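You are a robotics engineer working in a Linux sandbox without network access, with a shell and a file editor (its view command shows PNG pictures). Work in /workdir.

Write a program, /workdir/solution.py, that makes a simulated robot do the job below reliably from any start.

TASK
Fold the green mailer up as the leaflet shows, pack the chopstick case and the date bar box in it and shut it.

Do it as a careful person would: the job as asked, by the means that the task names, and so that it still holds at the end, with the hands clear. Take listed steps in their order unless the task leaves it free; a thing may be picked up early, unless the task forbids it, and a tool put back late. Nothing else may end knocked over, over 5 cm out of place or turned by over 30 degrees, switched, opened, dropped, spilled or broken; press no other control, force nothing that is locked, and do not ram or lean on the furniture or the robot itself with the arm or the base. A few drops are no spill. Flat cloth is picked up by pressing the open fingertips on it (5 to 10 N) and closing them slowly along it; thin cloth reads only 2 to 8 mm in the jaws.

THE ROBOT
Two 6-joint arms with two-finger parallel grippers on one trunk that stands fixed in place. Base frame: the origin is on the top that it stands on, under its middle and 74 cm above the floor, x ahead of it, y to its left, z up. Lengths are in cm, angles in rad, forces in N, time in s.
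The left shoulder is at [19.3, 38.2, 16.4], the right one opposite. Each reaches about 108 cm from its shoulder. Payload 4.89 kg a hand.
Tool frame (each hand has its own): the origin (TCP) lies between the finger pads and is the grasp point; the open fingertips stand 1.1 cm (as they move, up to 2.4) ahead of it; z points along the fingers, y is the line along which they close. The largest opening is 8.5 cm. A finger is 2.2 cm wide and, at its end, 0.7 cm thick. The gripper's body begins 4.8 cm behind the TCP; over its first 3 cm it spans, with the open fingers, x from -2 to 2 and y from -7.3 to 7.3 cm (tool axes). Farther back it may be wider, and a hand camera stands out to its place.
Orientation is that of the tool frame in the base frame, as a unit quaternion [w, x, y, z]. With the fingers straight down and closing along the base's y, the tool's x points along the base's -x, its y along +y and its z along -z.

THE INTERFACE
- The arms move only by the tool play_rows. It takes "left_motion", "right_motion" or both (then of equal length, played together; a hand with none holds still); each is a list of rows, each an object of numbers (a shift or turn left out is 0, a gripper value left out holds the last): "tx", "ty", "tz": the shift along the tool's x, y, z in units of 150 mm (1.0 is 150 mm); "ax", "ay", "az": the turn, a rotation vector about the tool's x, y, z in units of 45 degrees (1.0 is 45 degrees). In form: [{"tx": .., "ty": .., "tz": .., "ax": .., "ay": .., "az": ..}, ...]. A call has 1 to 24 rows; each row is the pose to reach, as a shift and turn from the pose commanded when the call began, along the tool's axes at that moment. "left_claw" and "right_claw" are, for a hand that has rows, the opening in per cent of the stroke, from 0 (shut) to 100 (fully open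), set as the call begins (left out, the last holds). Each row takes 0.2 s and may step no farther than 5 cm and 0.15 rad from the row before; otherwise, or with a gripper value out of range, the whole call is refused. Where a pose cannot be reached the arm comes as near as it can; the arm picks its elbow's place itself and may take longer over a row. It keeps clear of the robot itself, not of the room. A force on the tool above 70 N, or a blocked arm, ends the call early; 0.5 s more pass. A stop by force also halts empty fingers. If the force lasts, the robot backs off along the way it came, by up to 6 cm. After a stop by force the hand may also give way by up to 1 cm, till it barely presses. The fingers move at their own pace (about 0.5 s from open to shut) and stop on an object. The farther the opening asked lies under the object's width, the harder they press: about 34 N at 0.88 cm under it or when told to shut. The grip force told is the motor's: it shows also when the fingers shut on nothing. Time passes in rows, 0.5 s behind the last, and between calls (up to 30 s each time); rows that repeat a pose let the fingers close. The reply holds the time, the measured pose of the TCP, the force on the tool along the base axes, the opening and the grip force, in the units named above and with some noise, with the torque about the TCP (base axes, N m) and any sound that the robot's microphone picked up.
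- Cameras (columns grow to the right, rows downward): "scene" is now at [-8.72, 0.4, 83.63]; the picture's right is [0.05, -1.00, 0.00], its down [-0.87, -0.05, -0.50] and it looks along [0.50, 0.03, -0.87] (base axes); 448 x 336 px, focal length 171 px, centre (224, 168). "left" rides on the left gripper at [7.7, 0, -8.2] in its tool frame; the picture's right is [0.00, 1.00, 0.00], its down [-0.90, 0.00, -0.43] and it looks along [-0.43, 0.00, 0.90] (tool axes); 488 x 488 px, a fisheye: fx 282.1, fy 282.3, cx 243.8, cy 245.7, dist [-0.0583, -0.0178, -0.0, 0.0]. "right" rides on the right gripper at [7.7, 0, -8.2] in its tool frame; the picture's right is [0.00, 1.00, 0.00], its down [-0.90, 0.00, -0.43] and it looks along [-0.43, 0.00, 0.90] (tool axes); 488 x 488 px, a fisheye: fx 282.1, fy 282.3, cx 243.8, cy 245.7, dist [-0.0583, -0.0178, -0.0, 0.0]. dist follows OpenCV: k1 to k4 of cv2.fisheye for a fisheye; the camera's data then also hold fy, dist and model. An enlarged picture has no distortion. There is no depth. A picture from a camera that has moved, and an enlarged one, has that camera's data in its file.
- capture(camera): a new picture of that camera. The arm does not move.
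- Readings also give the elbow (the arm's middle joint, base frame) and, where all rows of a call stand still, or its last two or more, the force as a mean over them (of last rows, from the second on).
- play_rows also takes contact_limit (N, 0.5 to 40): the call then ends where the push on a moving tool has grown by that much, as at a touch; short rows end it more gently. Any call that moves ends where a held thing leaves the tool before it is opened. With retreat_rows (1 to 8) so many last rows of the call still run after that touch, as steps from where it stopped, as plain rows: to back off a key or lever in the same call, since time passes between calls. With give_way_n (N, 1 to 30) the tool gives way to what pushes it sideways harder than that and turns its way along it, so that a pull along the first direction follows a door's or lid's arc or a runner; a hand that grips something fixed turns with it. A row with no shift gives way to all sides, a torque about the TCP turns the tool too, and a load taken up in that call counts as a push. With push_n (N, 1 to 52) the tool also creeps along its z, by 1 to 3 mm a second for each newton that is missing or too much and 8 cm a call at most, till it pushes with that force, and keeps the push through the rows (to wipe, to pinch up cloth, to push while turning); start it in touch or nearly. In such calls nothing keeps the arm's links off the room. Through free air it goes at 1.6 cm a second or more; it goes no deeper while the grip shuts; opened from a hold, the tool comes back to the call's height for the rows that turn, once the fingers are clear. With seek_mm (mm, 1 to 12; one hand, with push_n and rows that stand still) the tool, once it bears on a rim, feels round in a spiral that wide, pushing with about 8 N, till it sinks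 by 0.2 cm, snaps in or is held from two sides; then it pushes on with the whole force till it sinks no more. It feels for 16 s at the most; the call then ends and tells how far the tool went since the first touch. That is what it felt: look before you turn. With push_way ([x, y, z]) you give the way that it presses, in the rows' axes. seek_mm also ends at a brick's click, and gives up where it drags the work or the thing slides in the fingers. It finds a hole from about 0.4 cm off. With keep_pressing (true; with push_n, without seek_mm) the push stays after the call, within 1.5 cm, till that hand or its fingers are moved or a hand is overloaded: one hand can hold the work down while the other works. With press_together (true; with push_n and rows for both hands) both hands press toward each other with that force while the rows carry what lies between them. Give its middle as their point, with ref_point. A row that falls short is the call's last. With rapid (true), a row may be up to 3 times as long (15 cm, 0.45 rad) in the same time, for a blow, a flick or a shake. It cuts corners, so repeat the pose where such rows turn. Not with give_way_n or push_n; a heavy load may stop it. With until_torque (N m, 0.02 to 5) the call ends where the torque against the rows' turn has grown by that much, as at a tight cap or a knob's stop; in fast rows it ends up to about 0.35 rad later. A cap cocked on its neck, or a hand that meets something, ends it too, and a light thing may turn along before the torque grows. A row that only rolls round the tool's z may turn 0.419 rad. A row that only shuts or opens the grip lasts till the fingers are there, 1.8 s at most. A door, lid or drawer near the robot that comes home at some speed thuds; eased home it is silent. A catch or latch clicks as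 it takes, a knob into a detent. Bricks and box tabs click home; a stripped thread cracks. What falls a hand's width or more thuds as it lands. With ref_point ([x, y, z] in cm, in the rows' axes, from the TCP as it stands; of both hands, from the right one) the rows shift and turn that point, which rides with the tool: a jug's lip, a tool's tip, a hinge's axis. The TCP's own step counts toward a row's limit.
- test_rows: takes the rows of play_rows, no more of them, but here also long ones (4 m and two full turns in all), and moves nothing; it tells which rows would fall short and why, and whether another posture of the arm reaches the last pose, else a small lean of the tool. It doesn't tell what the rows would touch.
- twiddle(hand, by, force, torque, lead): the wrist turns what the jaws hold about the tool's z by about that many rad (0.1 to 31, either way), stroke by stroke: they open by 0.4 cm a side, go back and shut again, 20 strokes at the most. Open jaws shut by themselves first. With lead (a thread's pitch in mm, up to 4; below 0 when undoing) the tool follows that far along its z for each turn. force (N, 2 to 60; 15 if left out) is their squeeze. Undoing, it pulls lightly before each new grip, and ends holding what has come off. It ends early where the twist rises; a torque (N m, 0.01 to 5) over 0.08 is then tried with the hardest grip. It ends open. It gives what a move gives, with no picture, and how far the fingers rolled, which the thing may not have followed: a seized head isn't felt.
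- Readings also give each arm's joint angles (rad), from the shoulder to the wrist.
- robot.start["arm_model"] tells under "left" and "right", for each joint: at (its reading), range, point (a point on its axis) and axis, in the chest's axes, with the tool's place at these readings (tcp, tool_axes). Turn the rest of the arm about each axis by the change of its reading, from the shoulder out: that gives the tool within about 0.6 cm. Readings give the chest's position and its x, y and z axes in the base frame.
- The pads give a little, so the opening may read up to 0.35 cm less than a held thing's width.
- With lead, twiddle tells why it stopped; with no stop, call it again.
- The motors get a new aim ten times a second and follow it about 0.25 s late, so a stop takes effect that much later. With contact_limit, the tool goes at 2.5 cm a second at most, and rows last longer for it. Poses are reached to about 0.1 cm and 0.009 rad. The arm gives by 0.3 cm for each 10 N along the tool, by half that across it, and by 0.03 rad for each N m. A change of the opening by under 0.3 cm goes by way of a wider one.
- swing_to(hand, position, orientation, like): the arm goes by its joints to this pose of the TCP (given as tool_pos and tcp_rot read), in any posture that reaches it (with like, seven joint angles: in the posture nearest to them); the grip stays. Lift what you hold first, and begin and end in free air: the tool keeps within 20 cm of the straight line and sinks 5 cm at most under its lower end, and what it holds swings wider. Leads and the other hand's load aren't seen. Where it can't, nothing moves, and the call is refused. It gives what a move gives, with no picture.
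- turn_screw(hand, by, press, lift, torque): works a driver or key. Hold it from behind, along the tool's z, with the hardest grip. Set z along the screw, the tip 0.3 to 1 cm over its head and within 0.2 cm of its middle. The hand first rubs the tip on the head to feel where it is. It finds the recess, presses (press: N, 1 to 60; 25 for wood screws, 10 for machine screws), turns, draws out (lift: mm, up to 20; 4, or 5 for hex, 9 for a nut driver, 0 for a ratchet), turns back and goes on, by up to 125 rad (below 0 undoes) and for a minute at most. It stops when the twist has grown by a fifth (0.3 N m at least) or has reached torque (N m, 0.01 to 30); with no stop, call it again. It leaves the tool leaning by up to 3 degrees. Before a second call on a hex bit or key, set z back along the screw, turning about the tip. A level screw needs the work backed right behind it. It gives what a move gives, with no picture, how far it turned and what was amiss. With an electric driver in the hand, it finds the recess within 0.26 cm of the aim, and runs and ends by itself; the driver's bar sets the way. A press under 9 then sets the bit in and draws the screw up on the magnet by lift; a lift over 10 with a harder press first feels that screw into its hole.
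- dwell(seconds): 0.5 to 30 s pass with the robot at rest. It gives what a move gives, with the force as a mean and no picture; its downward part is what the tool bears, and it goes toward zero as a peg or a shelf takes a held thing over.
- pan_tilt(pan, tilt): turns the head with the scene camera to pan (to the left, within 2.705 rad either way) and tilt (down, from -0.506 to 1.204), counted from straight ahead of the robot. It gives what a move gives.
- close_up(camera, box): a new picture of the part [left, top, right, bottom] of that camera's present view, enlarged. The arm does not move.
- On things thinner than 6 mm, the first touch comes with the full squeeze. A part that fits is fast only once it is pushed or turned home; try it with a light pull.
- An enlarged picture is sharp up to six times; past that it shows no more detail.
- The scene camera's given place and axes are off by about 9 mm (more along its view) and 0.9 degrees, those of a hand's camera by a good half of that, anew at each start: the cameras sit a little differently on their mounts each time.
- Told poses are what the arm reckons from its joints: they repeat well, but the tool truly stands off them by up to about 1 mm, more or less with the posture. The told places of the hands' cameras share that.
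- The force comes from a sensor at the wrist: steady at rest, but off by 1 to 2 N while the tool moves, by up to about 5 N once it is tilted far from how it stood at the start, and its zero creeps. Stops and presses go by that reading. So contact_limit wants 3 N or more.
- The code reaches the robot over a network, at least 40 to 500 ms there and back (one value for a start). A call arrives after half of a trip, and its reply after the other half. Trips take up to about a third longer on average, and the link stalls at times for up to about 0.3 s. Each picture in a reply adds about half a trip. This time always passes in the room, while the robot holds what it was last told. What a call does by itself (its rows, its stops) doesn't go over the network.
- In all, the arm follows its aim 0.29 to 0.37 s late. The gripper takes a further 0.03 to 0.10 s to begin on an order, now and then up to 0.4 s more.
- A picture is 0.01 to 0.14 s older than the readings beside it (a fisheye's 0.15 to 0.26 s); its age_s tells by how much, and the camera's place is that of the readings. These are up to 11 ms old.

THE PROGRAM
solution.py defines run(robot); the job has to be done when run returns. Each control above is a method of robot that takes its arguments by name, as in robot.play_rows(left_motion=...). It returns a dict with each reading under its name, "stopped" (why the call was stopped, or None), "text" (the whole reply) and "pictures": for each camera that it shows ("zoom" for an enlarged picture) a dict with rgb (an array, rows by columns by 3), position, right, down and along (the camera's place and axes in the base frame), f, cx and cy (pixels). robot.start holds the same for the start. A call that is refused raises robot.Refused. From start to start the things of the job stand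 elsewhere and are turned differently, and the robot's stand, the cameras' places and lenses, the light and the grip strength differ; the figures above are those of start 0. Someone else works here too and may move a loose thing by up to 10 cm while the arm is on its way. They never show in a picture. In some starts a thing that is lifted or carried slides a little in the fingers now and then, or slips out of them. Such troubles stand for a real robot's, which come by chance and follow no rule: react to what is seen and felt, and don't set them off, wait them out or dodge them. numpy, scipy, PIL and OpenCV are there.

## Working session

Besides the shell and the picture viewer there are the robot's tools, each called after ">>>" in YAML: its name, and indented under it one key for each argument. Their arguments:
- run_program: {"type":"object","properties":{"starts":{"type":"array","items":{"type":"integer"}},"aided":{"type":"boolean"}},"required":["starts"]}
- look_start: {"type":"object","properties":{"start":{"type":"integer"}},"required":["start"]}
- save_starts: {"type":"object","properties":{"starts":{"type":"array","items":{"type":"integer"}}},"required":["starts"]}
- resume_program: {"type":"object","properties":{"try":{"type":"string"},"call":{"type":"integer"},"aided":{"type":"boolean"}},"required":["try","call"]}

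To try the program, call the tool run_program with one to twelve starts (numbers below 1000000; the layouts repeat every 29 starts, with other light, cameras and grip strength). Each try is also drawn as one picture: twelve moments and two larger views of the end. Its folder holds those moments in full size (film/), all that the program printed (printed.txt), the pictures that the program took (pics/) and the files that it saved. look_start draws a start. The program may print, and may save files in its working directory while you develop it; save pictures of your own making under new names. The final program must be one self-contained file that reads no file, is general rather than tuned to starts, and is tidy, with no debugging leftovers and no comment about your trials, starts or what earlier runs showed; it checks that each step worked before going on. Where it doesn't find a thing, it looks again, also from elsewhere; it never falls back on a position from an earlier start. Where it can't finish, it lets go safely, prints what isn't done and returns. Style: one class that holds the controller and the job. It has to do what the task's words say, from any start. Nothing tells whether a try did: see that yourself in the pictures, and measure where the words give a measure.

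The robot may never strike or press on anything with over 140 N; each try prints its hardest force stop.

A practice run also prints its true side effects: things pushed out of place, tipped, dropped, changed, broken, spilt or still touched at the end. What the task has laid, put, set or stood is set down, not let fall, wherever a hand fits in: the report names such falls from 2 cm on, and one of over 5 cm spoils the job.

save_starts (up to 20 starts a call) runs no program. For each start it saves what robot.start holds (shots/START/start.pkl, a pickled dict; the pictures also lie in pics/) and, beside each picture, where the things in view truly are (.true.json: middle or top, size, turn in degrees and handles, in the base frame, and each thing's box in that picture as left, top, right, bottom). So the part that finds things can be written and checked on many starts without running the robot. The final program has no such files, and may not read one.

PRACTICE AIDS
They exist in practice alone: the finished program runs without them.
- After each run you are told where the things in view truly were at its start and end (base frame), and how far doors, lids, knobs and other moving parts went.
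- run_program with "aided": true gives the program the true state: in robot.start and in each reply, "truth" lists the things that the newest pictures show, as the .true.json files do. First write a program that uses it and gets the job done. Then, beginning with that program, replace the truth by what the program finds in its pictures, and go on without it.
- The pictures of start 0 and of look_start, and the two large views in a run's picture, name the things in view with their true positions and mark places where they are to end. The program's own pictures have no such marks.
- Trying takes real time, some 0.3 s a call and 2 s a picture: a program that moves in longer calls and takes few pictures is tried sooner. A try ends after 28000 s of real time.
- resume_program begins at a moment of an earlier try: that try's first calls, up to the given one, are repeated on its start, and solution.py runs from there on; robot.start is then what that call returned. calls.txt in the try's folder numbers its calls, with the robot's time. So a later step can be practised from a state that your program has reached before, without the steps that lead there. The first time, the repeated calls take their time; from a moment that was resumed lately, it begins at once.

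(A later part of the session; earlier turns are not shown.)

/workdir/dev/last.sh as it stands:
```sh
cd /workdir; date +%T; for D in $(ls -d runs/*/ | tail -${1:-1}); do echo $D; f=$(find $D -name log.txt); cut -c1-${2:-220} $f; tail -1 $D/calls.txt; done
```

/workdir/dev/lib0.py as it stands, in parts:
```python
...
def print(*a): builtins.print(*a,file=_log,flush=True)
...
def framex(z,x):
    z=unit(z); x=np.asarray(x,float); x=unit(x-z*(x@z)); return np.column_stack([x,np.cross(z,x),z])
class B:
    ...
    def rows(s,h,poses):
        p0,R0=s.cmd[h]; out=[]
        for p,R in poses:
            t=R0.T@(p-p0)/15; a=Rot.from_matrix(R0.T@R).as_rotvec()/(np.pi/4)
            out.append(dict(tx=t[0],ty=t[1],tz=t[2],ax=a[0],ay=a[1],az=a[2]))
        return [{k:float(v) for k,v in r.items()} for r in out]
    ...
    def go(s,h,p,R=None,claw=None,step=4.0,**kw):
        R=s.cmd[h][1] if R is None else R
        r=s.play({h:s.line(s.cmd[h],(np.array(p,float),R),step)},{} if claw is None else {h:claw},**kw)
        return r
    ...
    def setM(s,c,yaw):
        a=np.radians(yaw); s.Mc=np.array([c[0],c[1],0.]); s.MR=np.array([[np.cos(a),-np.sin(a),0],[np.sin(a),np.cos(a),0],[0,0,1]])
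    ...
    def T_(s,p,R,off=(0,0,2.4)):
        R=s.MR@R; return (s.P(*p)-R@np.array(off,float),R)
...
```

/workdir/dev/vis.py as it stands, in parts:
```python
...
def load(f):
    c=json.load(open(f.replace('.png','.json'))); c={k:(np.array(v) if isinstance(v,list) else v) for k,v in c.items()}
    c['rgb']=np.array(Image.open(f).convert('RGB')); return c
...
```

>>> run_program:
  starts: [0,29]
  aided: true

```text
start 0: the program ran to its end; ended at 58 s after 29 calls; force stops 0; side effects: none; picture: runs/014_start0/film.png
truly, at the start (base frame, cm): green mailer middle [25.3, 2.1, 0.2], turned 79.0 degrees; chopstick case middle [20.5, -36.6, 1.0], turned 145.0 degrees; green mailer inside top [24.9, 2.2, 0.3], turned 79.0 degrees; date bar box middle [19.1, 33.5, 1.0], turned 45.0 degrees; green mailer left front ear middle [32.4, -12.4, 0.2], turned to -0.0 degrees (shut 90.0, open 0.0); green mailer front wall middle [34.9, 0.3, 0.2], turned to 0.0 degrees (shut 90.0, open 0.0)
truly, at the end (base frame, cm): green mailer middle [25.3, 2.1, 0.2], turned 79.0 degrees; chopstick case middle [20.5, -36.6, 1.0], turned 145.0 degrees; green mailer inside top [24.9, 2.1, 0.3], turned 79.0 degrees; date bar box middle [19.1, 33.5, 1.0], turned 45.0 degrees; green mailer front wall middle [32.3, 0.7, 3.4], turned to 77.7 degrees (shut 90.0, open 0.0); green mailer left front ear middle [29.9, -11.9, 3.3], turned to -0.0 degrees (shut 90.0, open 0.0); green mailer right inner wall middle [29.3, 22.7, 0.2], turned to -0.0 degrees (shut 90.0, open 0.0); green mailer left outer wall middle [22.7, -11.4, 0.2], turned to 0.0 degrees (shut 90.0, open 0.0); green mailer right wall top middle [28.6, 19.1, 0.2], turned to -0.0 degrees (shut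 90.0, open 0.0); green mailer right outer wall middle [27.9, 15.5, 0.2], turned to 0.0 degrees (shut 90.0, open 0.0); green mailer right front ear middle [34.7, 13.4, 3.3], turned to 0.0 degrees (shut 90.0, open 0.0); green mailer left wall top middle [22.0, -15.0, 0.2], turned to -0.0 degrees (shut 90.0, open 0.0); green mailer right back ear middle [18.3, 16.5, 0.2], turned to 0.0 degrees (shut 90.0, open 0.0); green mailer back wall middle [15.7, 3.9, 0.2], turned to 0.0 degrees (shut 90.0, open 0.0); green mailer left inner wall middle [21.4, -18.6, 0.2], turned to -0.0 degrees (shut 90.0, open 0.0); green mailer left back ear middle [13.4, -8.8, 0.2], turned to 0.0 degrees (shut 90.0, open 0.0)
truly, parts that move: green mailer left front ear turns from 90 (shut) to 0 (open) degrees: -0 at the start, -0 to -0 on the way, -0 at the end; green mailer front wall turns from 90 (shut) to 0 (open) degrees: 0 at the start, 0 to 131.2 on the way, 77.7 at the end; green mailer back wall turns from 90 (shut) to 0 (open) degrees: -0 at the start, -0 to -0 on the way, 0 at the end; green mailer right back ear turns from 90 (shut) to 0 (open) degrees: 0 at the start, 0 to 0 on the way, 0 at the end; green mailer right outer wall turns from 90 (shut) to 0 (open) degrees: 0 at the start, 0 to 0 on the way, 0 at the end; green mailer right wall top turns from 90 (shut) to 0 (open) degrees: 0 at the start, 0 to 0 on the way, -0 at the end; green mailer lid turns from 90 (shut) to 0 (open) degrees: -0 at the start, -0 to -0 on the way, -0 at the end; green mailer right lid wing turns from 90 (shut) to 0 (open) degrees: 0 at the start, 0 to 0 on the way, 0 at the end

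start 29: the program crashed; ended at 11 s after 5 calls; force stops 0; side effects: parcel is still touched; picture: runs/014_start29/film.png
truly, at the start (base frame, cm): green mailer middle [25.3, 2.1, 0.2], turned 79.0 degrees; chopstick case middle [20.5, -36.6, 1.0], turned 145.0 degrees; green mailer inside top [24.9, 2.2, 0.3], turned 79.0 degrees; date bar box middle [19.1, 33.5, 1.0], turned 45.0 degrees
truly, at the end (base frame, cm): green mailer middle [25.3, 2.1, 0.2], turned 79.0 degrees; chopstick case middle [20.5, -36.6, 1.0], turned 145.0 degrees; date bar box middle [19.1, 33.5, 1.0], turned 45.0 degrees; green mailer front wall middle [34.9, 0.3, 0.2], turned to 0.0 degrees (shut 90.0, open 0.0); green mailer back wall middle [15.7, 3.9, 0.2], turned to 0.0 degrees (shut 90.0, open 0.0); green mailer left outer wall middle [22.7, -11.4, 0.2], turned to 0.0 degrees (shut 90.0, open 0.0); green mailer right outer wall middle [27.8, 15.5, 0.2], turned to 0.0 degrees (shut 90.0, open 0.0); green mailer left front ear middle [32.3, -12.4, 0.2], turned to 0.0 degrees (shut 90.0, open 0.0); green mailer right front ear middle [37.1, 12.9, 0.2], turned to 0.0 degrees (shut 90.0, open 0.0); green mailer right back ear middle [18.2, 16.5, 0.2], turned to 0.0 degrees (shut 90.0, open 0.0); green mailer right wall top middle [28.5, 19.2, 0.2], turned to -0.0 degrees (shut 90.0, open 0.0); green mailer lid middle [6.3, 5.7, 0.2], turned to -0.0 degrees (shut 90.0, open 0.0); green mailer right inner wall middle [29.2, 22.7, 0.2], turned to -0.0 degrees (shut 90.0, open 0.0); green mailer left lid wing middle [4.0, -5.8, 0.2], turned to 0.0 degrees (shut 90.0, open 0.0); green mailer right lid wing middle [8.4, 17.2, 0.2], turned to 0.0 degrees (shut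 90.0, open 0.0); green mailer tuck flap middle [-2.8, 7.4, 0.2], turned to -0.0 degrees (shut 90.0, open 0.0)
truly, parts that move: green mailer front wall turns from 90 (shut) to 0 (open) degrees: 0 at the start, 0 to 0 on the way, 0 at the end; green mailer back wall turns from 90 (shut) to 0 (open) degrees: -0 at the start, -0 to -0 on the way, 0 at the end; green mailer right outer wall turns from 90 (shut) to 0 (open) degrees: 0 at the start, 0 to 0 on the way, 0 at the end; green mailer left outer wall turns from 90 (shut) to 0 (open) degrees: 0 at the start, 0 to 0 on the way, 0 at the end; green mailer right front ear turns from 90 (shut) to 0 (open) degrees: -0 at the start, -0 to -0 on the way, 0 at the end; green mailer right back ear turns from 90 (shut) to 0 (open) degrees: 0 at the start, 0 to 0 on the way, 0 at the end; green mailer left front ear turns from 90 (shut) to 0 (open) degrees: -0 at the start, -0 to -0 on the way, 0 at the end; green mailer left back ear turns from 90 (shut) to 0 (open) degrees: 0 at the start, 0 to 0 on the way, 0 at the end
Traceback (most recent call last):
  File "solution.py", line 122, in run
    pe=b.edge_lift('right',(-17.72,0),(-1,0),6.6,0.35); b.truth('right')
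  File "solution.py", line 94, in edge_lift
    s.play({h:[at(r*np.cos(a),r*np.sin(a)) for a in np.radians([2,5,9,14,20,27,35,top])]}); s.f(h,'lifted')
    ~~~~~~^^^^^^^^^^^^^^^^^^^^^^^^^^^^^^^^^^^^^^^^^^^^^^^^^^^^^^^^^^^^^^^^^^^^^^^^^^^^^^^^
  File "solution.py", line 38, in play
    s.last=s.r.play_rows(**a,**kw); s.n+=1
           ~~~~~~~~~~~~~^^^^^^^^^^
Refused: row 1 steps farther than a row can; nothing moved
```

```bash
bash /workdir/dev/last.sh 2 400
```

```text
12:41:36
runs/014_start0/
hold l tipM [ 3.93  4.98 -0.36] err [-0.08 -0.02  0.91] ae 0.006 F [ 0.24  4.53 26.7 ] w 6.37
edge r tipM [  3.01 -14.21   0.12] err [ 0.01 -0.47  0.12] ae 0.021 F [  0.3  -13.59   0.4 ] w 0.0
lifted r tipM [  2.99 -12.33   4.7 ] err [-0.01 -0.41  0.32] ae 0.014 F [ -1.77 -11.86   5.1 ] w 0.0
  t=18 M ([25.3, 2.1, 0.2], 79.0, 0) {'fw': 17.2}
 r tipM [-5.95 -3.91  4.61] err [ 0.05 -0.11  0.12] ae 0.002 F [ 0.08 -3.04  1.3 ] w 0.0
  t=23 M ([25.3, 2.1, 0.2], 79.0, 0) {'fw': 130.6}
[ 0.26 -2.39  0.8 ]
[-0.17 -2.27  0.8 ]
[-0.25 -2.39  0.7 ]
[ 0.7  -1.49  1.7 ]
  t=44 M ([25.3, 2.1, 0.2], 79.0, 0) {'fw': 77.7}
RESYNC right [ 1.89 -1.78  0.48]
RESYNC right [ 1.78 -1.66  6.36]
 r tipM [-4.31 -8.46  9.36] err [-0.    0.01  0.  ] ae 0.002 F [0.29 0.06 0.7 ] w 0.0
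  t=55 M ([25.3, 2.1, 0.2], 79.0, 0) {'fw': 77.7}
RESYNC right [ 1.77 -1.66  2.36]
 r tipM [-4.31 -8.46  9.36] err [0. 0. 0.] ae 0.000 F [ 0.22 -0.06  0.7 ] w 0.0
  t=56 M ([25.3, 2.1, 0.2], 79.0, 0) {'fw': 77.7}
RESYNC right [-1.27 -0.99  2.76]
 r tipM [-4.23 -8.33  9.33] err [0. 0. 0.] ae 0.000 F [ 0.06 -0.29  0.5 ] w 0.0
  t=57 M ([25.3, 2.1, 0.2], 79.0, 0) {'fw': 77.7}
  t=57 M ([25.3, 2.1, 0.2], 79.0, 0) {'fw': 77.7}
29 57.5 s capture
runs/014_start29/
hold l tipM [ 0.01 -0.23 -0.37] err [ 0.   -0.22  0.75] ae 0.002 F [ 0.61  0.02 21.7 ] w 6.23
RESYNC right [  1.53 -27.3    2.13]
RESYNC right [  1.35 -28.23  22.13]
edge r tipM [-52.53  -6.72  22.13] err [0. 0. 0.] ae 0.000 F [0.08 0.63 0.6 ] w 0.0
4 11.0 s play_rows
```

```bash
cd /workdir; cat dev/lib0.py - > solution.py <<'E'
def run(robot):
    b=B(robot); b.setM([0,0],0)
    def test(h,poses,tag):
        r=robot.test_rows(**{h+'_motion':b.rows(h,poses)}); print(tag,'|',r['text'].replace('\n',' / ')); return r
    b.go('left',*b.T_((30,5,10),framex([0,0,-1],[0,1,0])),claw=0,step=4.9)
    b.go('right',*b.T_((40,-20,10),framex([0,0,-1],[-1,0,0])),claw=0,step=4.9)
    for xd in ([-1,0,0],[0,-1,0],[1,0,0],[0,1,0]):
        R=framex([0,0,-1],xd)
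        r=test('right',[b.T_((34-k,-20-0.5*k,0.5),R) for k in range(20)],('base',xd))
        test('right',[b.T_((30,-20+k,10),R) for k in range(24)],('hand',xd))
        test('right',[b.T_((26-k,-8+0.3*k,0.5),R) for k in range(24)],('mast',xd))
    print({k:v for k,v in r.items() if k!='text'})
    r=b.go('right',*b.T_((16,-28,5),framex([0,0,-1],[-1,0,0])),step=4.9); print(r['text'])
E
```

```text
(no output)
```

>>> run_program:
  starts: [0]

```text
start 0: the program ran to its end; ended at 8 s after 15 calls; force stops 0; side effects: none; picture: runs/015_start0/film.png
truly, at the start (base frame, cm): green mailer middle [25.3, 2.1, 0.2], turned 79.0 degrees; chopstick case middle [20.5, -36.6, 1.0], turned 145.0 degrees; green mailer inside top [24.9, 2.2, 0.3], turned 79.0 degrees; date bar box middle [19.1, 33.5, 1.0], turned 45.0 degrees; green mailer left front ear middle [32.4, -12.4, 0.2], turned to -0.0 degrees (shut 90.0, open 0.0); green mailer front wall middle [34.9, 0.3, 0.2], turned to 0.0 degrees (shut 90.0, open 0.0)
truly, at the end (base frame, cm): green mailer middle [25.3, 2.1, 0.2], turned 79.0 degrees; chopstick case middle [20.5, -36.6, 1.0], turned 145.0 degrees; green mailer inside top [24.9, 2.2, 0.3], turned 79.0 degrees; date bar box middle [19.1, 33.5, 1.0], turned 45.0 degrees; green mailer left inner wall middle [21.4, -18.6, 0.2], turned to 0.0 degrees (shut 90.0, open 0.0); green mailer left wall top middle [22.1, -15.0, 0.2], turned to 0.0 degrees (shut 90.0, open 0.0); green mailer front wall middle [34.9, 0.3, 0.2], turned to 0.0 degrees (shut 90.0, open 0.0); green mailer right front ear middle [37.2, 12.9, 0.2], turned to -0.0 degrees (shut 90.0, open 0.0); green mailer right outer wall middle [27.9, 15.5, 0.2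], turned to 0.0 degrees (shut 90.0, open 0.0); green mailer left outer wall middle [22.8, -11.4, 0.2], turned to 0.0 degrees (shut 90.0, open 0.0); green mailer right wall top middle [28.6, 19.2, 0.2], turned to 0.0 degrees (shut 90.0, open 0.0); green mailer back wall middle [15.7, 3.9, 0.2], turned to -0.0 degrees (shut 90.0, open 0.0); green mailer left front ear middle [32.4, -12.4, 0.2], turned to -0.0 degrees (shut 90.0, open 0.0); green mailer right back ear middle [18.3, 16.5, 0.2], turned to 0.0 degrees (shut 90.0, open 0.0); green mailer left back ear middle [13.5, -8.8, 0.2], turned to 0.0 degrees (shut 90.0, open 0.0); green mailer right inner wall middle [29.2, 22.7, 0.2], turned to 0.0 degrees (shut 90.0, open 0.0)
truly, parts that move: green mailer left front ear turns from 90 (shut) to 0 (open) degrees: -0 at the start, -0 to -0 on the way, -0 at the end; green mailer front wall turns from 90 (shut) to 0 (open) degrees: 0 at the start, 0 to 0 on the way, 0 at the end; green mailer right outer wall turns from 90 (shut) to 0 (open) degrees: 0 at the start, 0 to 0 on the way, 0 at the end; green mailer right front ear turns from 90 (shut) to 0 (open) degrees: -0 at the start, -0 to -0 on the way, -0 at the end; green mailer right wall top turns from 90 (shut) to 0 (open) degrees: 0 at the start, 0 to 0 on the way, 0 at the end; green mailer back wall turns from 90 (shut) to 0 (open) degrees: -0 at the start, -0 to -0 on the way, -0 at the end; green mailer right back ear turns from 90 (shut) to 0 (open) degrees: 0 at the start, 0 to 0 on the way, 0 at the end; green mailer right inner wall turns from 90 (shut) to 0 (open) degrees: 0 at the start, 0 to 0 on the way, 0 at the end
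```

```bash
bash /workdir/dev/last.sh 1 900
```

```text
12:42:53
runs/015_start0/
('base', [-1, 0, 0]) | right hand would fall short: row 12, 13, 14, 15, 16, 17, 18, 19, 20 (row 12: the arm would meet the robot's body; short by 1.2 cm and 0.0 rad; no clear posture reaches the last pose from here; it does with the tool turned by [-0.524, 0.0, 0.0] rad about the base axes)
('hand', [-1, 0, 0]) | right hand would fall short: row 19, 20, 21, 22, 23, 24 (row 19: the arm would meet the other arm; short by 1.2 cm and 0.0 rad; no clear posture reaches the last pose from here; it does with the tool turned by [0.0, 0.524, 0.0] rad about the base axes)
('mast', [-1, 0, 0]) | right hand would fall short: row 18, 19, 20, 21, 22, 23, 24 (row 18: the arm would meet the robot's body; short by 0.7 cm and 0.0 rad; no clear posture reaches the last pose from here)
('base', [0, -1, 0]) | right hand would fall short: row 12, 13, 14, 15, 16, 17, 18, 19, 20 (row 12: the arm would meet the robot's body; short by 1.2 cm and 0.0 rad; no clear posture reaches the last pose from here; it does with the tool turned by [-0.524, 0.0, 0.0] rad about the base axes)
('hand', [0, -1, 0]) | right hand would fall short: row 19, 20, 21, 22, 23, 24 (row 19: the arm would meet the other arm; short by 1.2 cm and 0.0 rad; no clear posture reaches the last pose from here; it does with the tool turned by [0.0, -0.524, 0.0] rad about the base axes)
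('mast', [0, -1, 0]) | right hand would fall short: row 19, 20, 21, 22, 23, 24 (row 19: the arm would meet the robot's body; short by 1.0 cm and 0.0 rad; no clear posture reaches the last pose from here)
('base', [1, 0, 0]) | right hand would fall short: row 1, 2, 3, 4, 5, 6, 7, 8, 9, 10, 11, 12, 13, 14, 15, 16, 17, 18, 19, 20 (row 1: joint 6 at its end (1 is at the shoulder); short by 1.3 cm and 0.349 rad; no clear posture reaches the last pose from here; it does with the tool turned by [-0.262, 0.0, 0.0] rad about the base axes)
('hand', [1, 0, 0]) | right hand would fall short: row 1, 2, 3, 4, 5, 6, 7, 8, 9, 10, 11, 12, 13, 14, 15, 16, 17, 18, 19, 20, 21, 22, 23, 24 (row 1: joint 6 at its end (1 is at the shoulder); short by 1.2 cm and 0.384 rad; no clear posture reaches the last pose from here; it does with the tool turned by [0.524, 0.0, 0.0] rad about the base axes)
('mast', [1, 0, 0]) | right hand would fall short: row 1, 2, 3, 4, 5, 6, 7, 8, 9, 10, 11, 12, 13, 14, 15, 16, 17, 18, 19, 20, 21, 22, 23, 24 (row 1: joint 6 at its end (1 is at the shoulder); short by 4.5 cm and 0.663 rad; no clear posture reaches the last pose from here)
('base', [0, 1, 0]) | right hand would fall short: row 12, 13, 14, 15, 16, 17, 18, 19, 20 (row 12: the arm would meet the robot's body; short by 1.2 cm and 0.0 rad; no clear posture reaches the last pose from here; it does with the tool turned by [-0.192, -0.192, 0.0] rad about the base axes)
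('hand', [0, 1, 0]) | right hand would fall short: row 19, 20, 21, 22, 23, 24 (row 19: the arm would meet the other arm; short by 1.2 cm and 0.0 rad; no clear posture reaches the last pose from here; it does with the tool turned by [0.0, 0.524, 0.0] rad about the base axes)
('mast', [0, 1, 0]) | right hand would fall short: row 19, 20, 21, 22, 23, 24 (row 19: the arm would meet the robot's body; short by 1.0 cm and 0.0 rad; no clear posture reaches the last pose from here)
{'stopped': None, 'right hand would fall short': "row 12, 13, 14, 15, 16, 17, 18, 19, 20 (row 12: the arm would meet the robot's body; short by 1.2 cm and 0.0 rad; no clear posture reaches the last pose from here; it does with the tool turned by [-0.192, -0.192, 0.0] rad about the base axes)", 'pictures': {}}
RESYNC right [5.84 2.01 1.23]
clock: 8.3
left_tool_pos: [29.97, 5.04, 12.4]
left_tcp_rot: [0.0, 0.706, 0.708, 0.0]
left_contact_force: [0.8, 0.0, 0.2]
left_ft_torque: [0.01, 0.12, -0.01]
left_gripper_width: 0.0
left_grip_force: 26.5
left_joint angles: [0.686, -0.007, 0.0, 2.183, 2.176, 1.571, -0.881]
left_elbow: [5.3, 41.59, 58.92]
right_tool_pos: [21.84, -25.99, 8.63]
right_tcp_rot: [0.002, 0.001, 1.0, 0.0]
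right_contact_force: [0.3, 0.3, 0.3]
right_ft_torque: [-0.07, 0.06, 0.03]
right_gripper_width: 0.0
right_grip_force: 27.3
right_joint angles: [0.154, -0.716, 0.0, 2.698, 1.984, 1.571, 0.155]
right_elbow: [-21.7, -45.6, 48.49]
right hand out of reach, approached as far as the arm can: row 5 (row 5: the arm would meet the robot's body; short by 2.0 cm and 0.0 rad)
right joints allow a turn about the tool's z of: [2.793, -3.142]
chest position: [0.01, 0.01, 16.41]
chest axes: [[1.0, -0.0002, 0.0], [0.0002, 1.0, 0.0], [0.0, 0.0, 1.0]]
head pan, tilt: [0.054, 1.051]
15 8.3 s play_rows
```

```bash
cd /workdir; python3 -c "import matplotlib" ; cat > dev/core.py <<'E'
import cv2
import numpy as np
from scipy.optimize import least_squares
from scipy.spatial.transform import Rotation

HANDS = ("left", "right")
UP = np.array([0.0, 0.0, 1.0])
DOWN = -UP
STROKE = 8.5
SHUT_TIP = np.array([0.0, 0.0, 2.4])


def unit(v):
    v = np.asarray(v, float)
    return v / np.linalg.norm(v)


def spin(axis, angle):
    return Rotation.from_rotvec(unit(axis) * angle).as_matrix()


def rotvec(R):
    return Rotation.from_matrix(R).as_rotvec()


def axes(z, x):
    """Tool axes with the fingers along z and the camera's side as near to x as can be."""
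    z = unit(z)
    x = unit(np.asarray(x, float) - z * np.dot(x, z))
    return np.column_stack([x, np.cross(z, x), z])


def tip_ahead(width):
    """How far the fingertips stand ahead of the TCP at this opening."""
    return 1.1 + 0.94 * (np.sqrt(5.706 ** 2 - (width / 2 - 0.51) ** 2) - 4.3)


def line(a, b, step=4.8, turn=0.14, roll=None):
    """Poses from a (left out) to b; roll picks the way round the tool's own z."""
    tilt = np.cross(a[1][:, 2], b[1][:, 2])
    size = np.arctan2(np.linalg.norm(tilt), a[1][:, 2] @ b[1][:, 2])
    tilt = tilt / (np.linalg.norm(tilt) + 1e-12) * size
    rest = (Rotation.from_rotvec(tilt).as_matrix() @ a[1]).T @ b[1]
    twist = np.arctan2(rest[1, 0], rest[0, 0])
    if roll:
        twist -= 2 * np.pi * np.sign(twist)
    n = int(max(1, np.ceil(max(np.linalg.norm(b[0] - a[0]) / step, np.hypot(size, twist) / turn) - 1e-6)))
    return [(a[0] + (b[0] - a[0]) * t, Rotation.from_rotvec(tilt * t).as_matrix() @ a[1] @ spin(UP, twist * t))
            for t in np.arange(1, n + 1) / n]


class Job:
    def __init__(self, robot):
        self.robot = robot
        self.reply = robot.start
        self.model = robot.start.get("arm_model")
        self.chest = np.array(robot.start["chest position"], float)
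        self.aim = {h: self.pose(h) for h in HANDS}
        self.place = np.zeros(3)

    # ---- the arms

    def pose(self, hand):
        w, x, y, z = self.reply[hand + "_tcp_rot"]
        return np.array(self.reply[hand + "_tool_pos"], float), Rotation.from_quat([x, y, z, w]).as_matrix()

    def force(self, hand):
        return np.array(self.reply[hand + "_contact_force"], float)

    def forward(self, hand, joints):
        """The TCP's pose, and each joint's point and axis, at these joint angles."""
        m = self.model[hand]
        R, t, points, ways = np.eye(3), self.chest.copy(), [], []
        for angle, at, point, axis in zip(joints, m["at"], np.array(m["point"]), np.array(m["axis"])):
            points.append(R @ point + t)
            ways.append(R @ axis)
            if axis.any():
                turn = cv2.Rodrigues(unit(axis) * (angle - at))[0]
                R, t = R @ turn, t + R @ (point - turn @ point)
        return R @ m["tcp"] + t, R @ np.array(m["tool_axes"]).T, np.array(points), np.array(ways)

    def inverse(self, hand, pose, joints):
        joints = np.array(joints, float)
        for _ in range(12):
            p, R, points, ways = self.forward(hand, joints)
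            miss = np.r_[pose[0] - p, 30 * rotvec(pose[1] @ R.T)]
            if np.linalg.norm(miss) < 0.05:
                break
            J = np.hstack([np.cross(ways, p - points), 30 * ways]).T
            joints += np.clip(J.T @ np.linalg.solve(J @ J.T + 0.3 * np.eye(6), miss), -0.4, 0.4)
        return joints

    def route(self, hand, stops, step=4.8):
        """Poses through these stops, rolling the way that the wrist's range allows."""
        path, last, joints = [], self.aim[hand], self.reply[hand + "_joint angles"]
        for stop in stops:
            options = []
            for roll in (False, True):
                leg, q = line(last, stop, step, roll=roll), joints
                for pose in leg:
                    q = self.inverse(hand, pose, q)
                options.append((abs(q[6]), leg, q))
                if abs(q[6]) < 2.95:
                    break
            _, leg, joints = min(options, key=lambda o: o[0])
            path, last = path + leg, stop
        return path

    def rows(self, hand, poses):
        p0, R0 = self.aim[hand]
        keys = ("tx", "ty", "tz", "ax", "ay", "az")
        return [dict(zip(keys, map(float, np.r_[R0.T @ (p - p0) / 15, rotvec(R0.T @ R) / (np.pi / 4)])))
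                for p, R in poses]

    def play(self, paths, widths=None, **options):
        """Play paths (hand: poses) together. False if a stop or the arm's reach ended them."""
        todo = {}
        for hand, path in paths.items():
            todo[hand], last = [], self.aim[hand]
            for pose in path:
                todo[hand] += line(last, pose, 4.95, 0.148)
                last = pose
        count = max(map(len, todo.values()))
        todo = {h: p + p[-1:] * (count - len(p)) for h, p in todo.items()}
        claws = {h + "_claw": float(np.clip(100 * w / STROKE, 0, 100)) for h, w in (widths or {}).items()}
        while count:
            n = min(count, 20 if count > 24 else 24)
            while any(np.linalg.norm(rotvec(self.aim[h][1].T @ R)) > 2.9 for h in todo for _, R in todo[h][:n]):
                n -= 1
            motion = {h + "_motion": self.rows(h, p[:n]) for h, p in todo.items()}
            self.reply = self.robot.play_rows(**motion, **claws, **options)
            stopped = self.reply["stopped"]
            short = [h for h in todo if any(k.startswith(h + " hand out of reach") for k in self.reply)]
            self.note(stopped, short)
            for h in todo:
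                self.aim[h] = self.pose(h) if stopped or h in short else todo[h][n - 1]
            if stopped and "left the tool" in stopped:
                near = lambda h: min(range(n), key=lambda k: np.linalg.norm(todo[h][k][0] - self.aim[h][0]))
                return self.play({h: p[min(near(h) + 1, count - 1):] for h, p in todo.items()}, **options)
            if stopped or short:
                return False
            todo, count, claws = {h: p[n:] for h, p in todo.items()}, count - n, {}
        return True

    def move(self, hand, *stops, width=None, step=4.8, **options):
        return self.play({hand: self.route(hand, stops, step)}, None if width is None else {hand: width}, **options)

    def note(self, stopped, short):
        pass

    # ---- the mailer's frame: u along its length, v toward the lid, z up from the table

    @property
    def frame(self):
        return spin(UP, self.place[2])

    def at(self, point):
        return np.r_[self.place[:2], 0.0] + self.frame @ np.asarray(point, float)

    def local(self, point):
        return self.frame.T @ (point - np.r_[self.place[:2], 0.0])

    def tool(self, point, R, part=SHUT_TIP):
        """The TCP's pose that puts this part of the tool on a point, all in the mailer's frame."""
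        R = self.frame @ R
        return self.at(point) - R @ np.asarray(part, float), R
E
cat > dev/dbg.py <<'E'

import os, builtins, pickle
np.set_printoptions(precision=2,suppress=True,linewidth=200)
_log=open('log.txt','w')
def print(*a): builtins.print(*a,file=_log,flush=True)
START=int(os.getcwd().split('start')[-1].split('_')[0]) if 'start' in os.getcwd() else -1
class Dbg(Job):
    def __init__(s,robot):
        super().__init__(robot)
        if s.model is None: s.model=ARM
        s.T={}
    def note(s,stopped,short):
        if stopped and 'changed by as much' not in stopped: print('STOP',stopped[:110])
        for k,v in s.reply.items():
            if 'out of reach' in k or 'sound' in k or 'hear' in k or 'micro' in k: print('  !!',k[:30],str(v)[:200])
    def truth(s,cam='scene',tag=''):
        r=s.robot.capture(camera=cam); T={t['name'].replace('green mailer ',''):t for t in r.get('truth',[])}; s.T=T
        m=T.get('green mailer')
        print('  t=%.0f'%s.reply['clock'],tag,'M',(m['centre'],m['yaw'],m['tilt']) if m else None,{''.join(w[0] for w in n.split()) if ' ' in n else n:t['now'] for n,t in sorted(T.items()) if 'now' in t and abs(t['now'])>0.9})
        return T
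    def setM(s,x,y,yaw): s.place=np.array([x,y,np.radians(yaw)])
    def f(s,h,tag=''):
        p,R=s.pose(h); w=s.reply[h+'_gripper_width']
        print(tag,h[0],'tip',s.local(p+R[:,2]*tip_ahead(w)),'err',s.frame.T@(p-s.aim[h][0]),'F',s.frame.T@s.force(h),'w',w)
    def above(s,h,pose,z): return (np.r_[pose[0][:2],max(z,pose[0][2])],pose[1])
    def hop(s,h,pose,z=14,width=None):
        return s.move(h,s.above(h,s.aim[h],z),s.above(h,pose,z),pose,width=width)
    def hold(s,h,u,v,R,force=30,w=8.0,z=0.3,over=14):
        t=(0,0,tip_ahead(w)); a=s.tool((u,v,z+0.6),R,t); d=s.tool((u,v,z-0.035*force),R,t)
        s.hop(h,a,over,w); s.move(h,d,step=0.25); s.f(h,'hold')
    def edge_lift(s,h,hinge,out,L,inter,top=45,R=None,half=1.1,over=14):
        out=np.array([*out,0.]); H=np.array([*hinge,0.])
        if R is None: R=axes(DOWN,out)
        def at(r,z): return s.tool(H+out*(r+half)+UP*z,R)
        s.hop(h,at(L+0.6,0.6),over,0)
        s.play({h:[at(L+0.6,0.3),at(L+0.5,0.1),at(L+0.3,-0.03),at(L+0.1,-0.05)]+[at(L-inter*k,-0.05) for k in (0.3,0.6,1)]}); s.f(h,'edge')
        r=L-inter
        s.play({h:[at(r*np.cos(a),r*np.sin(a)) for a in np.radians([2,5,9,14,20,27,35,45])*top/45]}); s.f(h,'lifted')
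        def pe(a,d=1.0,gap=0):
            t=np.radians(a)
            if a<=90: return at(L*np.cos(t)+0.15*np.sin(t)+gap,max(L*np.sin(t)-d,0.2))
            return at((L-d)*np.cos(t)+0.15*np.sin(t)+gap,0.15+(L-d)*np.sin(t)-0.15*np.cos(t))
        a=np.radians(top); s.play({h:[at((L+.5)*np.cos(a),(L+.5)*np.sin(a)),at(L+0.6,L*np.sin(a)*0.8),pe(top*0.3,1,0.6)]})
        return pe
E
python3 - <<'E'
import pickle
d=pickle.load(open('/workdir/shots/0/start.pkl','rb'))
open('/workdir/dev/dbg.py','a').write('ARM=%r\n'%d['arm_model'])
E
cat dev/core.py dev/dbg.py - > solution.py <<'E'
def run(robot):
    b=Dbg(robot); b.setM(25.3,2.1,79)
    if START==0:
        # look at the left gripper
        b.setM(0,0,0)
        b.play({'left':b.route('left',[b.tool((40,10,14),axes(DOWN,(0,-1,0)))]),'right':b.route('right',[b.tool((45,-7,10),axes((0,0.6,-0.45),UP))])},{'left':0,'right':8.5})
        for xd,w in (((0,-1,0),0),((0,-1,0),4),((0,-1,0),8.5),((-1,0,0),0)):
            b.move('left',(b.aim['left'][0],axes(DOWN,xd)),width=w); b.move('left',b.aim['left'])
            r=robot.close_up(camera='right',box=[114,0,374,260]); print(b.pose('left'),b.reply['left_gripper_width'])
        b.move('right',b.tool((45,-20,20),axes(DOWN,(-1,0,0))))
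        b.setM(25.3,2.1,79)
        for F in (8,20,35):
            R=axes(DOWN,(0,-1,0)); t=(0,0,tip_ahead(8))
            b.hold('left',0,5,R,F,over=3); p,R0=b.aim['left']
            b.move('left',(p+[3,0,0],R0),step=0.6); b.f('left'); b.truth('left')
            b.move('left',(p+[3,0,0],spin(UP,0.25)@R0),step=0.6); b.f('left'); T=b.truth('left')
            b.move('left',(p,R0),step=0.6); b.f('left'); T=b.truth('left')
            m=T['green mailer']; b.setM(*m['centre'][:2],m['yaw'])
    elif START==29:
        b.hold('left',0,-2,axes(DOWN,(1,0,0)),30)
        pe=b.edge_lift('right',(-17.72,0),(-1,0),6.6,0.35); b.truth('right')
        b.play({'right':[pe(a) for a in np.linspace(14,90,9)]}); b.f('right'); b.truth('right')
        R=axes(DOWN,(-1,0,0))
        P=[b.tool((-17.3-1.1+5.2*np.sin(t),0,0.85+5.2*np.cos(t)+0.15*np.sin(t)),R) for t in np.radians(np.linspace(10,90,9))]
        b.play({'right':P[:5]}); b.f('right'); b.truth('right')
        b.play({'right':P[5:]}); b.f('right'); b.truth('right')
        b.reply=robot.dwell(seconds=5)
        b.play({'right':P[::-2]+[pe(75),pe(60)]}); b.f('right'); b.truth('right')
        pe=b.edge_lift('right',(-10.33,0),(-1,0),7.25,0.3,over=8); b.truth('right')
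        b.play({'right':[pe(a) for a in np.linspace(14,90,9)]}); b.f('right'); b.truth('right')
        b.play({'right':[pe(a) for a in np.linspace(90,30,5)]}); b.f('right'); b.truth('right')
    else:
        b.hold('left',3.5,11.3,spin((1,0,0),np.radians(-12))@axes(DOWN,(0,1,0)),30)
        pe=b.edge_lift('right',(-3.5,6.4),(0,-1),19.5,0.3,top=35); b.truth('right')
        b.play({'right':[pe(a) for a in np.linspace(10,90,14)]}); b.f('right'); b.truth('right')
        b.play({'right':[pe(a) for a in np.linspace(90,35,8)]}); b.f('right'); b.truth('right')
        b.move('left',b.above('left',b.aim['left'],28)); b.truth('left')
        R=axes(DOWN,(0,-1,0))
        b.move('right',b.above('right',b.aim['right'],22))
        b.move('left',b.tool((22,-6,24),axes(DOWN,(1,0,0))))
        P=[b.tool((-3.5,6.4-9*np.cos(a),0.3+9*np.sin(a)),R) for a in np.radians([60,50,42,35,28,21,14,8,4,2,0])]
        b.move('right',b.above('right',P[0],22),P[0]); b.play({'right':P}); b.f('right'); b.truth('left'); b.truth('scene')
E
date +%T
```

```text
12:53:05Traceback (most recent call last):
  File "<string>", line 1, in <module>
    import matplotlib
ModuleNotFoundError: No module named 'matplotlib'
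```

>>> run_program:
  starts: [0,29,58]
  aided: true

```text
start 0: the program ran to its end; ended at 50 s after 40 calls; force stops 1, the hardest at 70 N; side effects: parcel is still touched; picture: runs/016_start0/film.png
truly, at the start (base frame, cm): green mailer middle [25.3, 2.1, 0.2], turned 79.0 degrees; chopstick case middle [20.5, -36.6, 1.0], turned 145.0 degrees; green mailer inside top [24.9, 2.2, 0.3], turned 79.0 degrees; date bar box middle [19.1, 33.5, 1.0], turned 45.0 degrees; green mailer left front ear middle [32.4, -12.4, 0.2], turned to -0.0 degrees (shut 90.0, open 0.0); green mailer front wall middle [34.9, 0.3, 0.2], turned to 0.0 degrees (shut 90.0, open 0.0)
truly, at the end (base frame, cm): green mailer middle [26.0, 0.8, 0.2], turned 73.0 degrees; chopstick case middle [20.5, -36.6, 1.0], turned 145.0 degrees; green mailer inside top [25.6, 0.9, 0.3], turned 73.0 degrees; date bar box middle [19.1, 33.5, 1.0], turned 45.0 degrees; green mailer back wall middle [16.6, 3.6, 0.2], turned to 0.0 degrees (shut 90.0, open 0.0); green mailer right back ear middle [20.5, 15.9, 0.2], turned to 0.5 degrees (shut 90.0, open 0.0); green mailer right outer wall middle [30.0, 13.9, 0.2], turned to 0.0 degrees (shut 90.0, open 0.0); green mailer left back ear middle [13.0, -8.7, 0.2], turned to 0.5 degrees (shut 90.0, open 0.0); green mailer front wall middle [35.3, -2.1, 0.2], turned to 0.2 degrees (shut 90.0, open 0.0); green mailer lid middle [7.5, 6.4, 0.2], turned to -0.0 degrees (shut 90.0, open 0.0); green mailer left outer wall middle [22.0, -12.3, 0.2], turned to 0.0 degrees (shut 90.0, open 0.0); green mailer right wall top middle [31.0, 17.4, 0.2], turned to -0.0 degrees (shut 90.0, open 0.0); green mailer right lid wing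 middle [10.8, 17.6, 0.2], turned to 0.2 degrees (shut 90.0, open 0.0); green mailer left wall top middle [20.9, -15.9, 0.2], turned to -0.0 degrees (shut 90.0, open 0.0); green mailer right front ear middle [38.9, 10.3, 0.2], turned to 0.3 degrees (shut 90.0, open 0.0); green mailer left lid wing middle [4.0, -4.8, 0.2], turned to 0.1 degrees (shut 90.0, open 0.0)
truly, parts that move: green mailer left front ear turns from 90 (shut) to 0 (open) degrees: -0 at the start, -0 to 0.3 on the way, 0.3 at the end; green mailer front wall turns from 90 (shut) to 0 (open) degrees: 0 at the start, 0 to 0.2 on the way, 0.2 at the end; green mailer right front ear turns from 90 (shut) to 0 (open) degrees: -0 at the start, -0 to 0.3 on the way, 0.3 at the end; green mailer right outer wall turns from 90 (shut) to 0 (open) degrees: 0 at the start, 0 to 0.2 on the way, 0 at the end; green mailer right wall top turns from 90 (shut) to 0 (open) degrees: 0 at the start, -0.1 to 0 on the way, -0 at the end; green mailer right inner wall turns from 90 (shut) to 0 (open) degrees: 0 at the start, 0 to 0 on the way, 0 at the end; green mailer left outer wall turns from 90 (shut) to 0 (open) degrees: 0 at the start, 0 to 0.2 on the way, 0 at the end; green mailer left wall top turns from 90 (shut) to 0 (open) degrees: 0 at the start, -0.1 to 0 on the way, -0 at the end

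start 29: the program ran to its end; ended at 27 s after 25 calls; force stops 0; side effects: parcel is still touched; parcel front is still touched; picture: runs/016_start29/film.png
truly, at the start (base frame, cm): green mailer middle [25.3, 2.1, 0.2], turned 79.0 degrees; chopstick case middle [20.5, -36.6, 1.0], turned 145.0 degrees; green mailer inside top [24.9, 2.2, 0.3], turned 79.0 degrees; date bar box middle [19.1, 33.5, 1.0], turned 45.0 degrees
truly, at the end (base frame, cm): green mailer middle [25.3, 2.1, 0.2], turned 79.0 degrees; chopstick case middle [20.5, -36.6, 1.0], turned 145.0 degrees; date bar box middle [19.1, 33.5, 1.0], turned 45.0 degrees; green mailer front wall middle [34.9, 0.2, 0.2], turned to 0.0 degrees (shut 90.0, open 0.0); green mailer back wall middle [15.7, 3.9, 0.2], turned to 0.0 degrees (shut 90.0, open 0.0); green mailer right outer wall middle [27.9, 15.5, 0.2], turned to 0.0 degrees (shut 90.0, open 0.0); green mailer left outer wall middle [22.8, -11.4, 0.2], turned to 0.0 degrees (shut 90.0, open 0.0); green mailer right front ear middle [37.2, 12.9, 0.2], turned to 0.0 degrees (shut 90.0, open 0.0); green mailer left front ear middle [32.4, -12.4, 0.2], turned to 0.0 degrees (shut 90.0, open 0.0); green mailer right back ear middle [18.3, 16.5, 0.2], turned to 0.0 degrees (shut 90.0, open 0.0); green mailer right wall top middle [28.6, 19.1, 0.2], turned to -0.0 degrees (shut 90.0, open 0.0); green mailer right inner wall middle [29.3, 22.7, 0.2], turned to -0.0 degrees (shut 90.0, open 0.0); green mailer lid middle [6.3, 5.7, 0.2], turned to -0.0 degrees (shut 90.0, open 0.0); green mailer right lid wing middle [8.4, 17.2, 0.2], turned to 0.0 degrees (shut 90.0, open 0.0); green mailer left lid wing middle [4.1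, -5.8, 0.2], turned to 0.0 degrees (shut 90.0, open 0.0); green mailer tuck flap middle [-2.7, 7.4, 0.2], turned to -0.0 degrees (shut 90.0, open 0.0)
truly, parts that move: green mailer front wall turns from 90 (shut) to 0 (open) degrees: 0 at the start, 0 to 0 on the way, 0 at the end; green mailer back wall turns from 90 (shut) to 0 (open) degrees: -0 at the start, -0 to -0 on the way, 0 at the end; green mailer right outer wall turns from 90 (shut) to 0 (open) degrees: 0 at the start, 0 to 0 on the way, 0 at the end; green mailer left outer wall turns from 90 (shut) to 0 (open) degrees: 0 at the start, 0 to 0 on the way, 0 at the end; green mailer right front ear turns from 90 (shut) to 0 (open) degrees: -0 at the start, -0 to -0 on the way, 0 at the end; green mailer left front ear turns from 90 (shut) to 0 (open) degrees: -0 at the start, -0 to -0 on the way, 0 at the end; green mailer right back ear turns from 90 (shut) to 0 (open) degrees: 0 at the start, 0 to 0 on the way, 0 at the end; green mailer left back ear turns from 90 (shut) to 0 (open) degrees: 0 at the start, 0 to 0 on the way, 0 at the end

start 58: the program ran to its end; ended at 32 s after 20 calls; force stops 0; side effects: none; picture: runs/016_start58/film.png
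truly, at the start (base frame, cm): green mailer middle [25.3, 2.1, 0.2], turned 79.0 degrees; chopstick case middle [20.5, -36.6, 1.0], turned 145.0 degrees; green mailer inside top [24.9, 2.2, 0.3], turned 79.0 degrees; date bar box middle [19.1, 33.5, 1.0], turned 45.0 degrees; green mailer left front ear middle [32.4, -12.4, 0.2], turned to -0.0 degrees (shut 90.0, open 0.0); green mailer front wall middle [34.9, 0.3, 0.2], turned to 0.0 degrees (shut 90.0, open 0.0); green mailer left outer wall middle [22.8, -11.4, 0.2], turned to 0.0 degrees (shut 90.0, open 0.0); green mailer left wall top middle [22.1, -15.0, 0.2], turned to 0.0 degrees (shut 90.0, open 0.0); green mailer left inner wall middle [21.4, -18.6, 0.2], turned to 0.0 degrees (shut 90.0, open 0.0); green mailer right front ear middle [37.2, 12.9, 0.2], turned to -0.0 degrees (shut 90.0, open 0.0)
truly, at the end (base frame, cm): green mailer middle [25.0, 2.2, 0.2], turned 79.0 degrees; chopstick case middle [20.5, -36.6, 1.0], turned 145.0 degrees; green mailer inside top [24.6, 2.2, 0.3], turned 79.0 degrees; date bar box middle [19.1, 33.5, 1.0], turned 45.0 degrees; green mailer front wall middle [34.5, 0.3, 0.2], turned to -0.0 degrees (shut 90.0, open 0.0); green mailer left outer wall middle [22.4, -11.3, 0.2], turned to -0.0 degrees (shut 90.0, open 0.0); green mailer left front ear middle [32.0, -12.3, 0.2], turned to 0.0 degrees (shut 90.0, open 0.0); green mailer back wall middle [15.4, 4.0, 0.2], turned to 0.0 degrees (shut 90.0, open 0.0); green mailer left wall top middle [21.7, -14.9, 0.2], turned to 0.0 degrees (shut 90.0, open 0.0); green mailer left back ear middle [13.1, -8.7, 0.2], turned to 0.0 degrees (shut 90.0, open 0.0); green mailer right outer wall middle [27.6, 15.6, 0.2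], turned to -0.0 degrees (shut 90.0, open 0.0); green mailer right front ear middle [36.9, 13.0, 0.2], turned to 0.0 degrees (shut 90.0, open 0.0); green mailer left inner wall middle [21.0, -18.5, 0.2], turned to 0.0 degrees (shut 90.0, open 0.0); green mailer right back ear middle [18.0, 16.6, 0.2], turned to 0.0 degrees (shut 90.0, open 0.0); green mailer right wall top middle [28.3, 19.2, 0.2], turned to 0.0 degrees (shut 90.0, open 0.0); green mailer lid middle [6.0, 5.8, 0.2], turned to 0.0 degrees (shut 90.0, open 0.0)
truly, parts that move: green mailer left front ear turns from 90 (shut) to 0 (open) degrees: -0 at the start, -0 to -0 on the way, 0 at the end; green mailer front wall turns from 90 (shut) to 0 (open) degrees: 0 at the start, 0 to 0 on the way, -0 at the end; green mailer left outer wall turns from 90 (shut) to 0 (open) degrees: 0 at the start, 0 to 0 on the way, -0 at the end; green mailer left wall top turns from 90 (shut) to 0 (open) degrees: 0 at the start, 0 to 0 on the way, 0 at the end; green mailer left inner wall turns from 90 (shut) to 0 (open) degrees: 0 at the start, 0 to 0 on the way, 0 at the end; green mailer right front ear turns from 90 (shut) to 0 (open) degrees: -0 at the start, -0 to -0 on the way, 0 at the end; green mailer right inner wall turns from 90 (shut) to 0 (open) degrees: 0 at the start, 0 to 0 on the way, 0 at the end; green mailer right wall top turns from 90 (shut) to 0 (open) degrees: 0 at the start, 0 to 0 on the way, 0 at the end
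```

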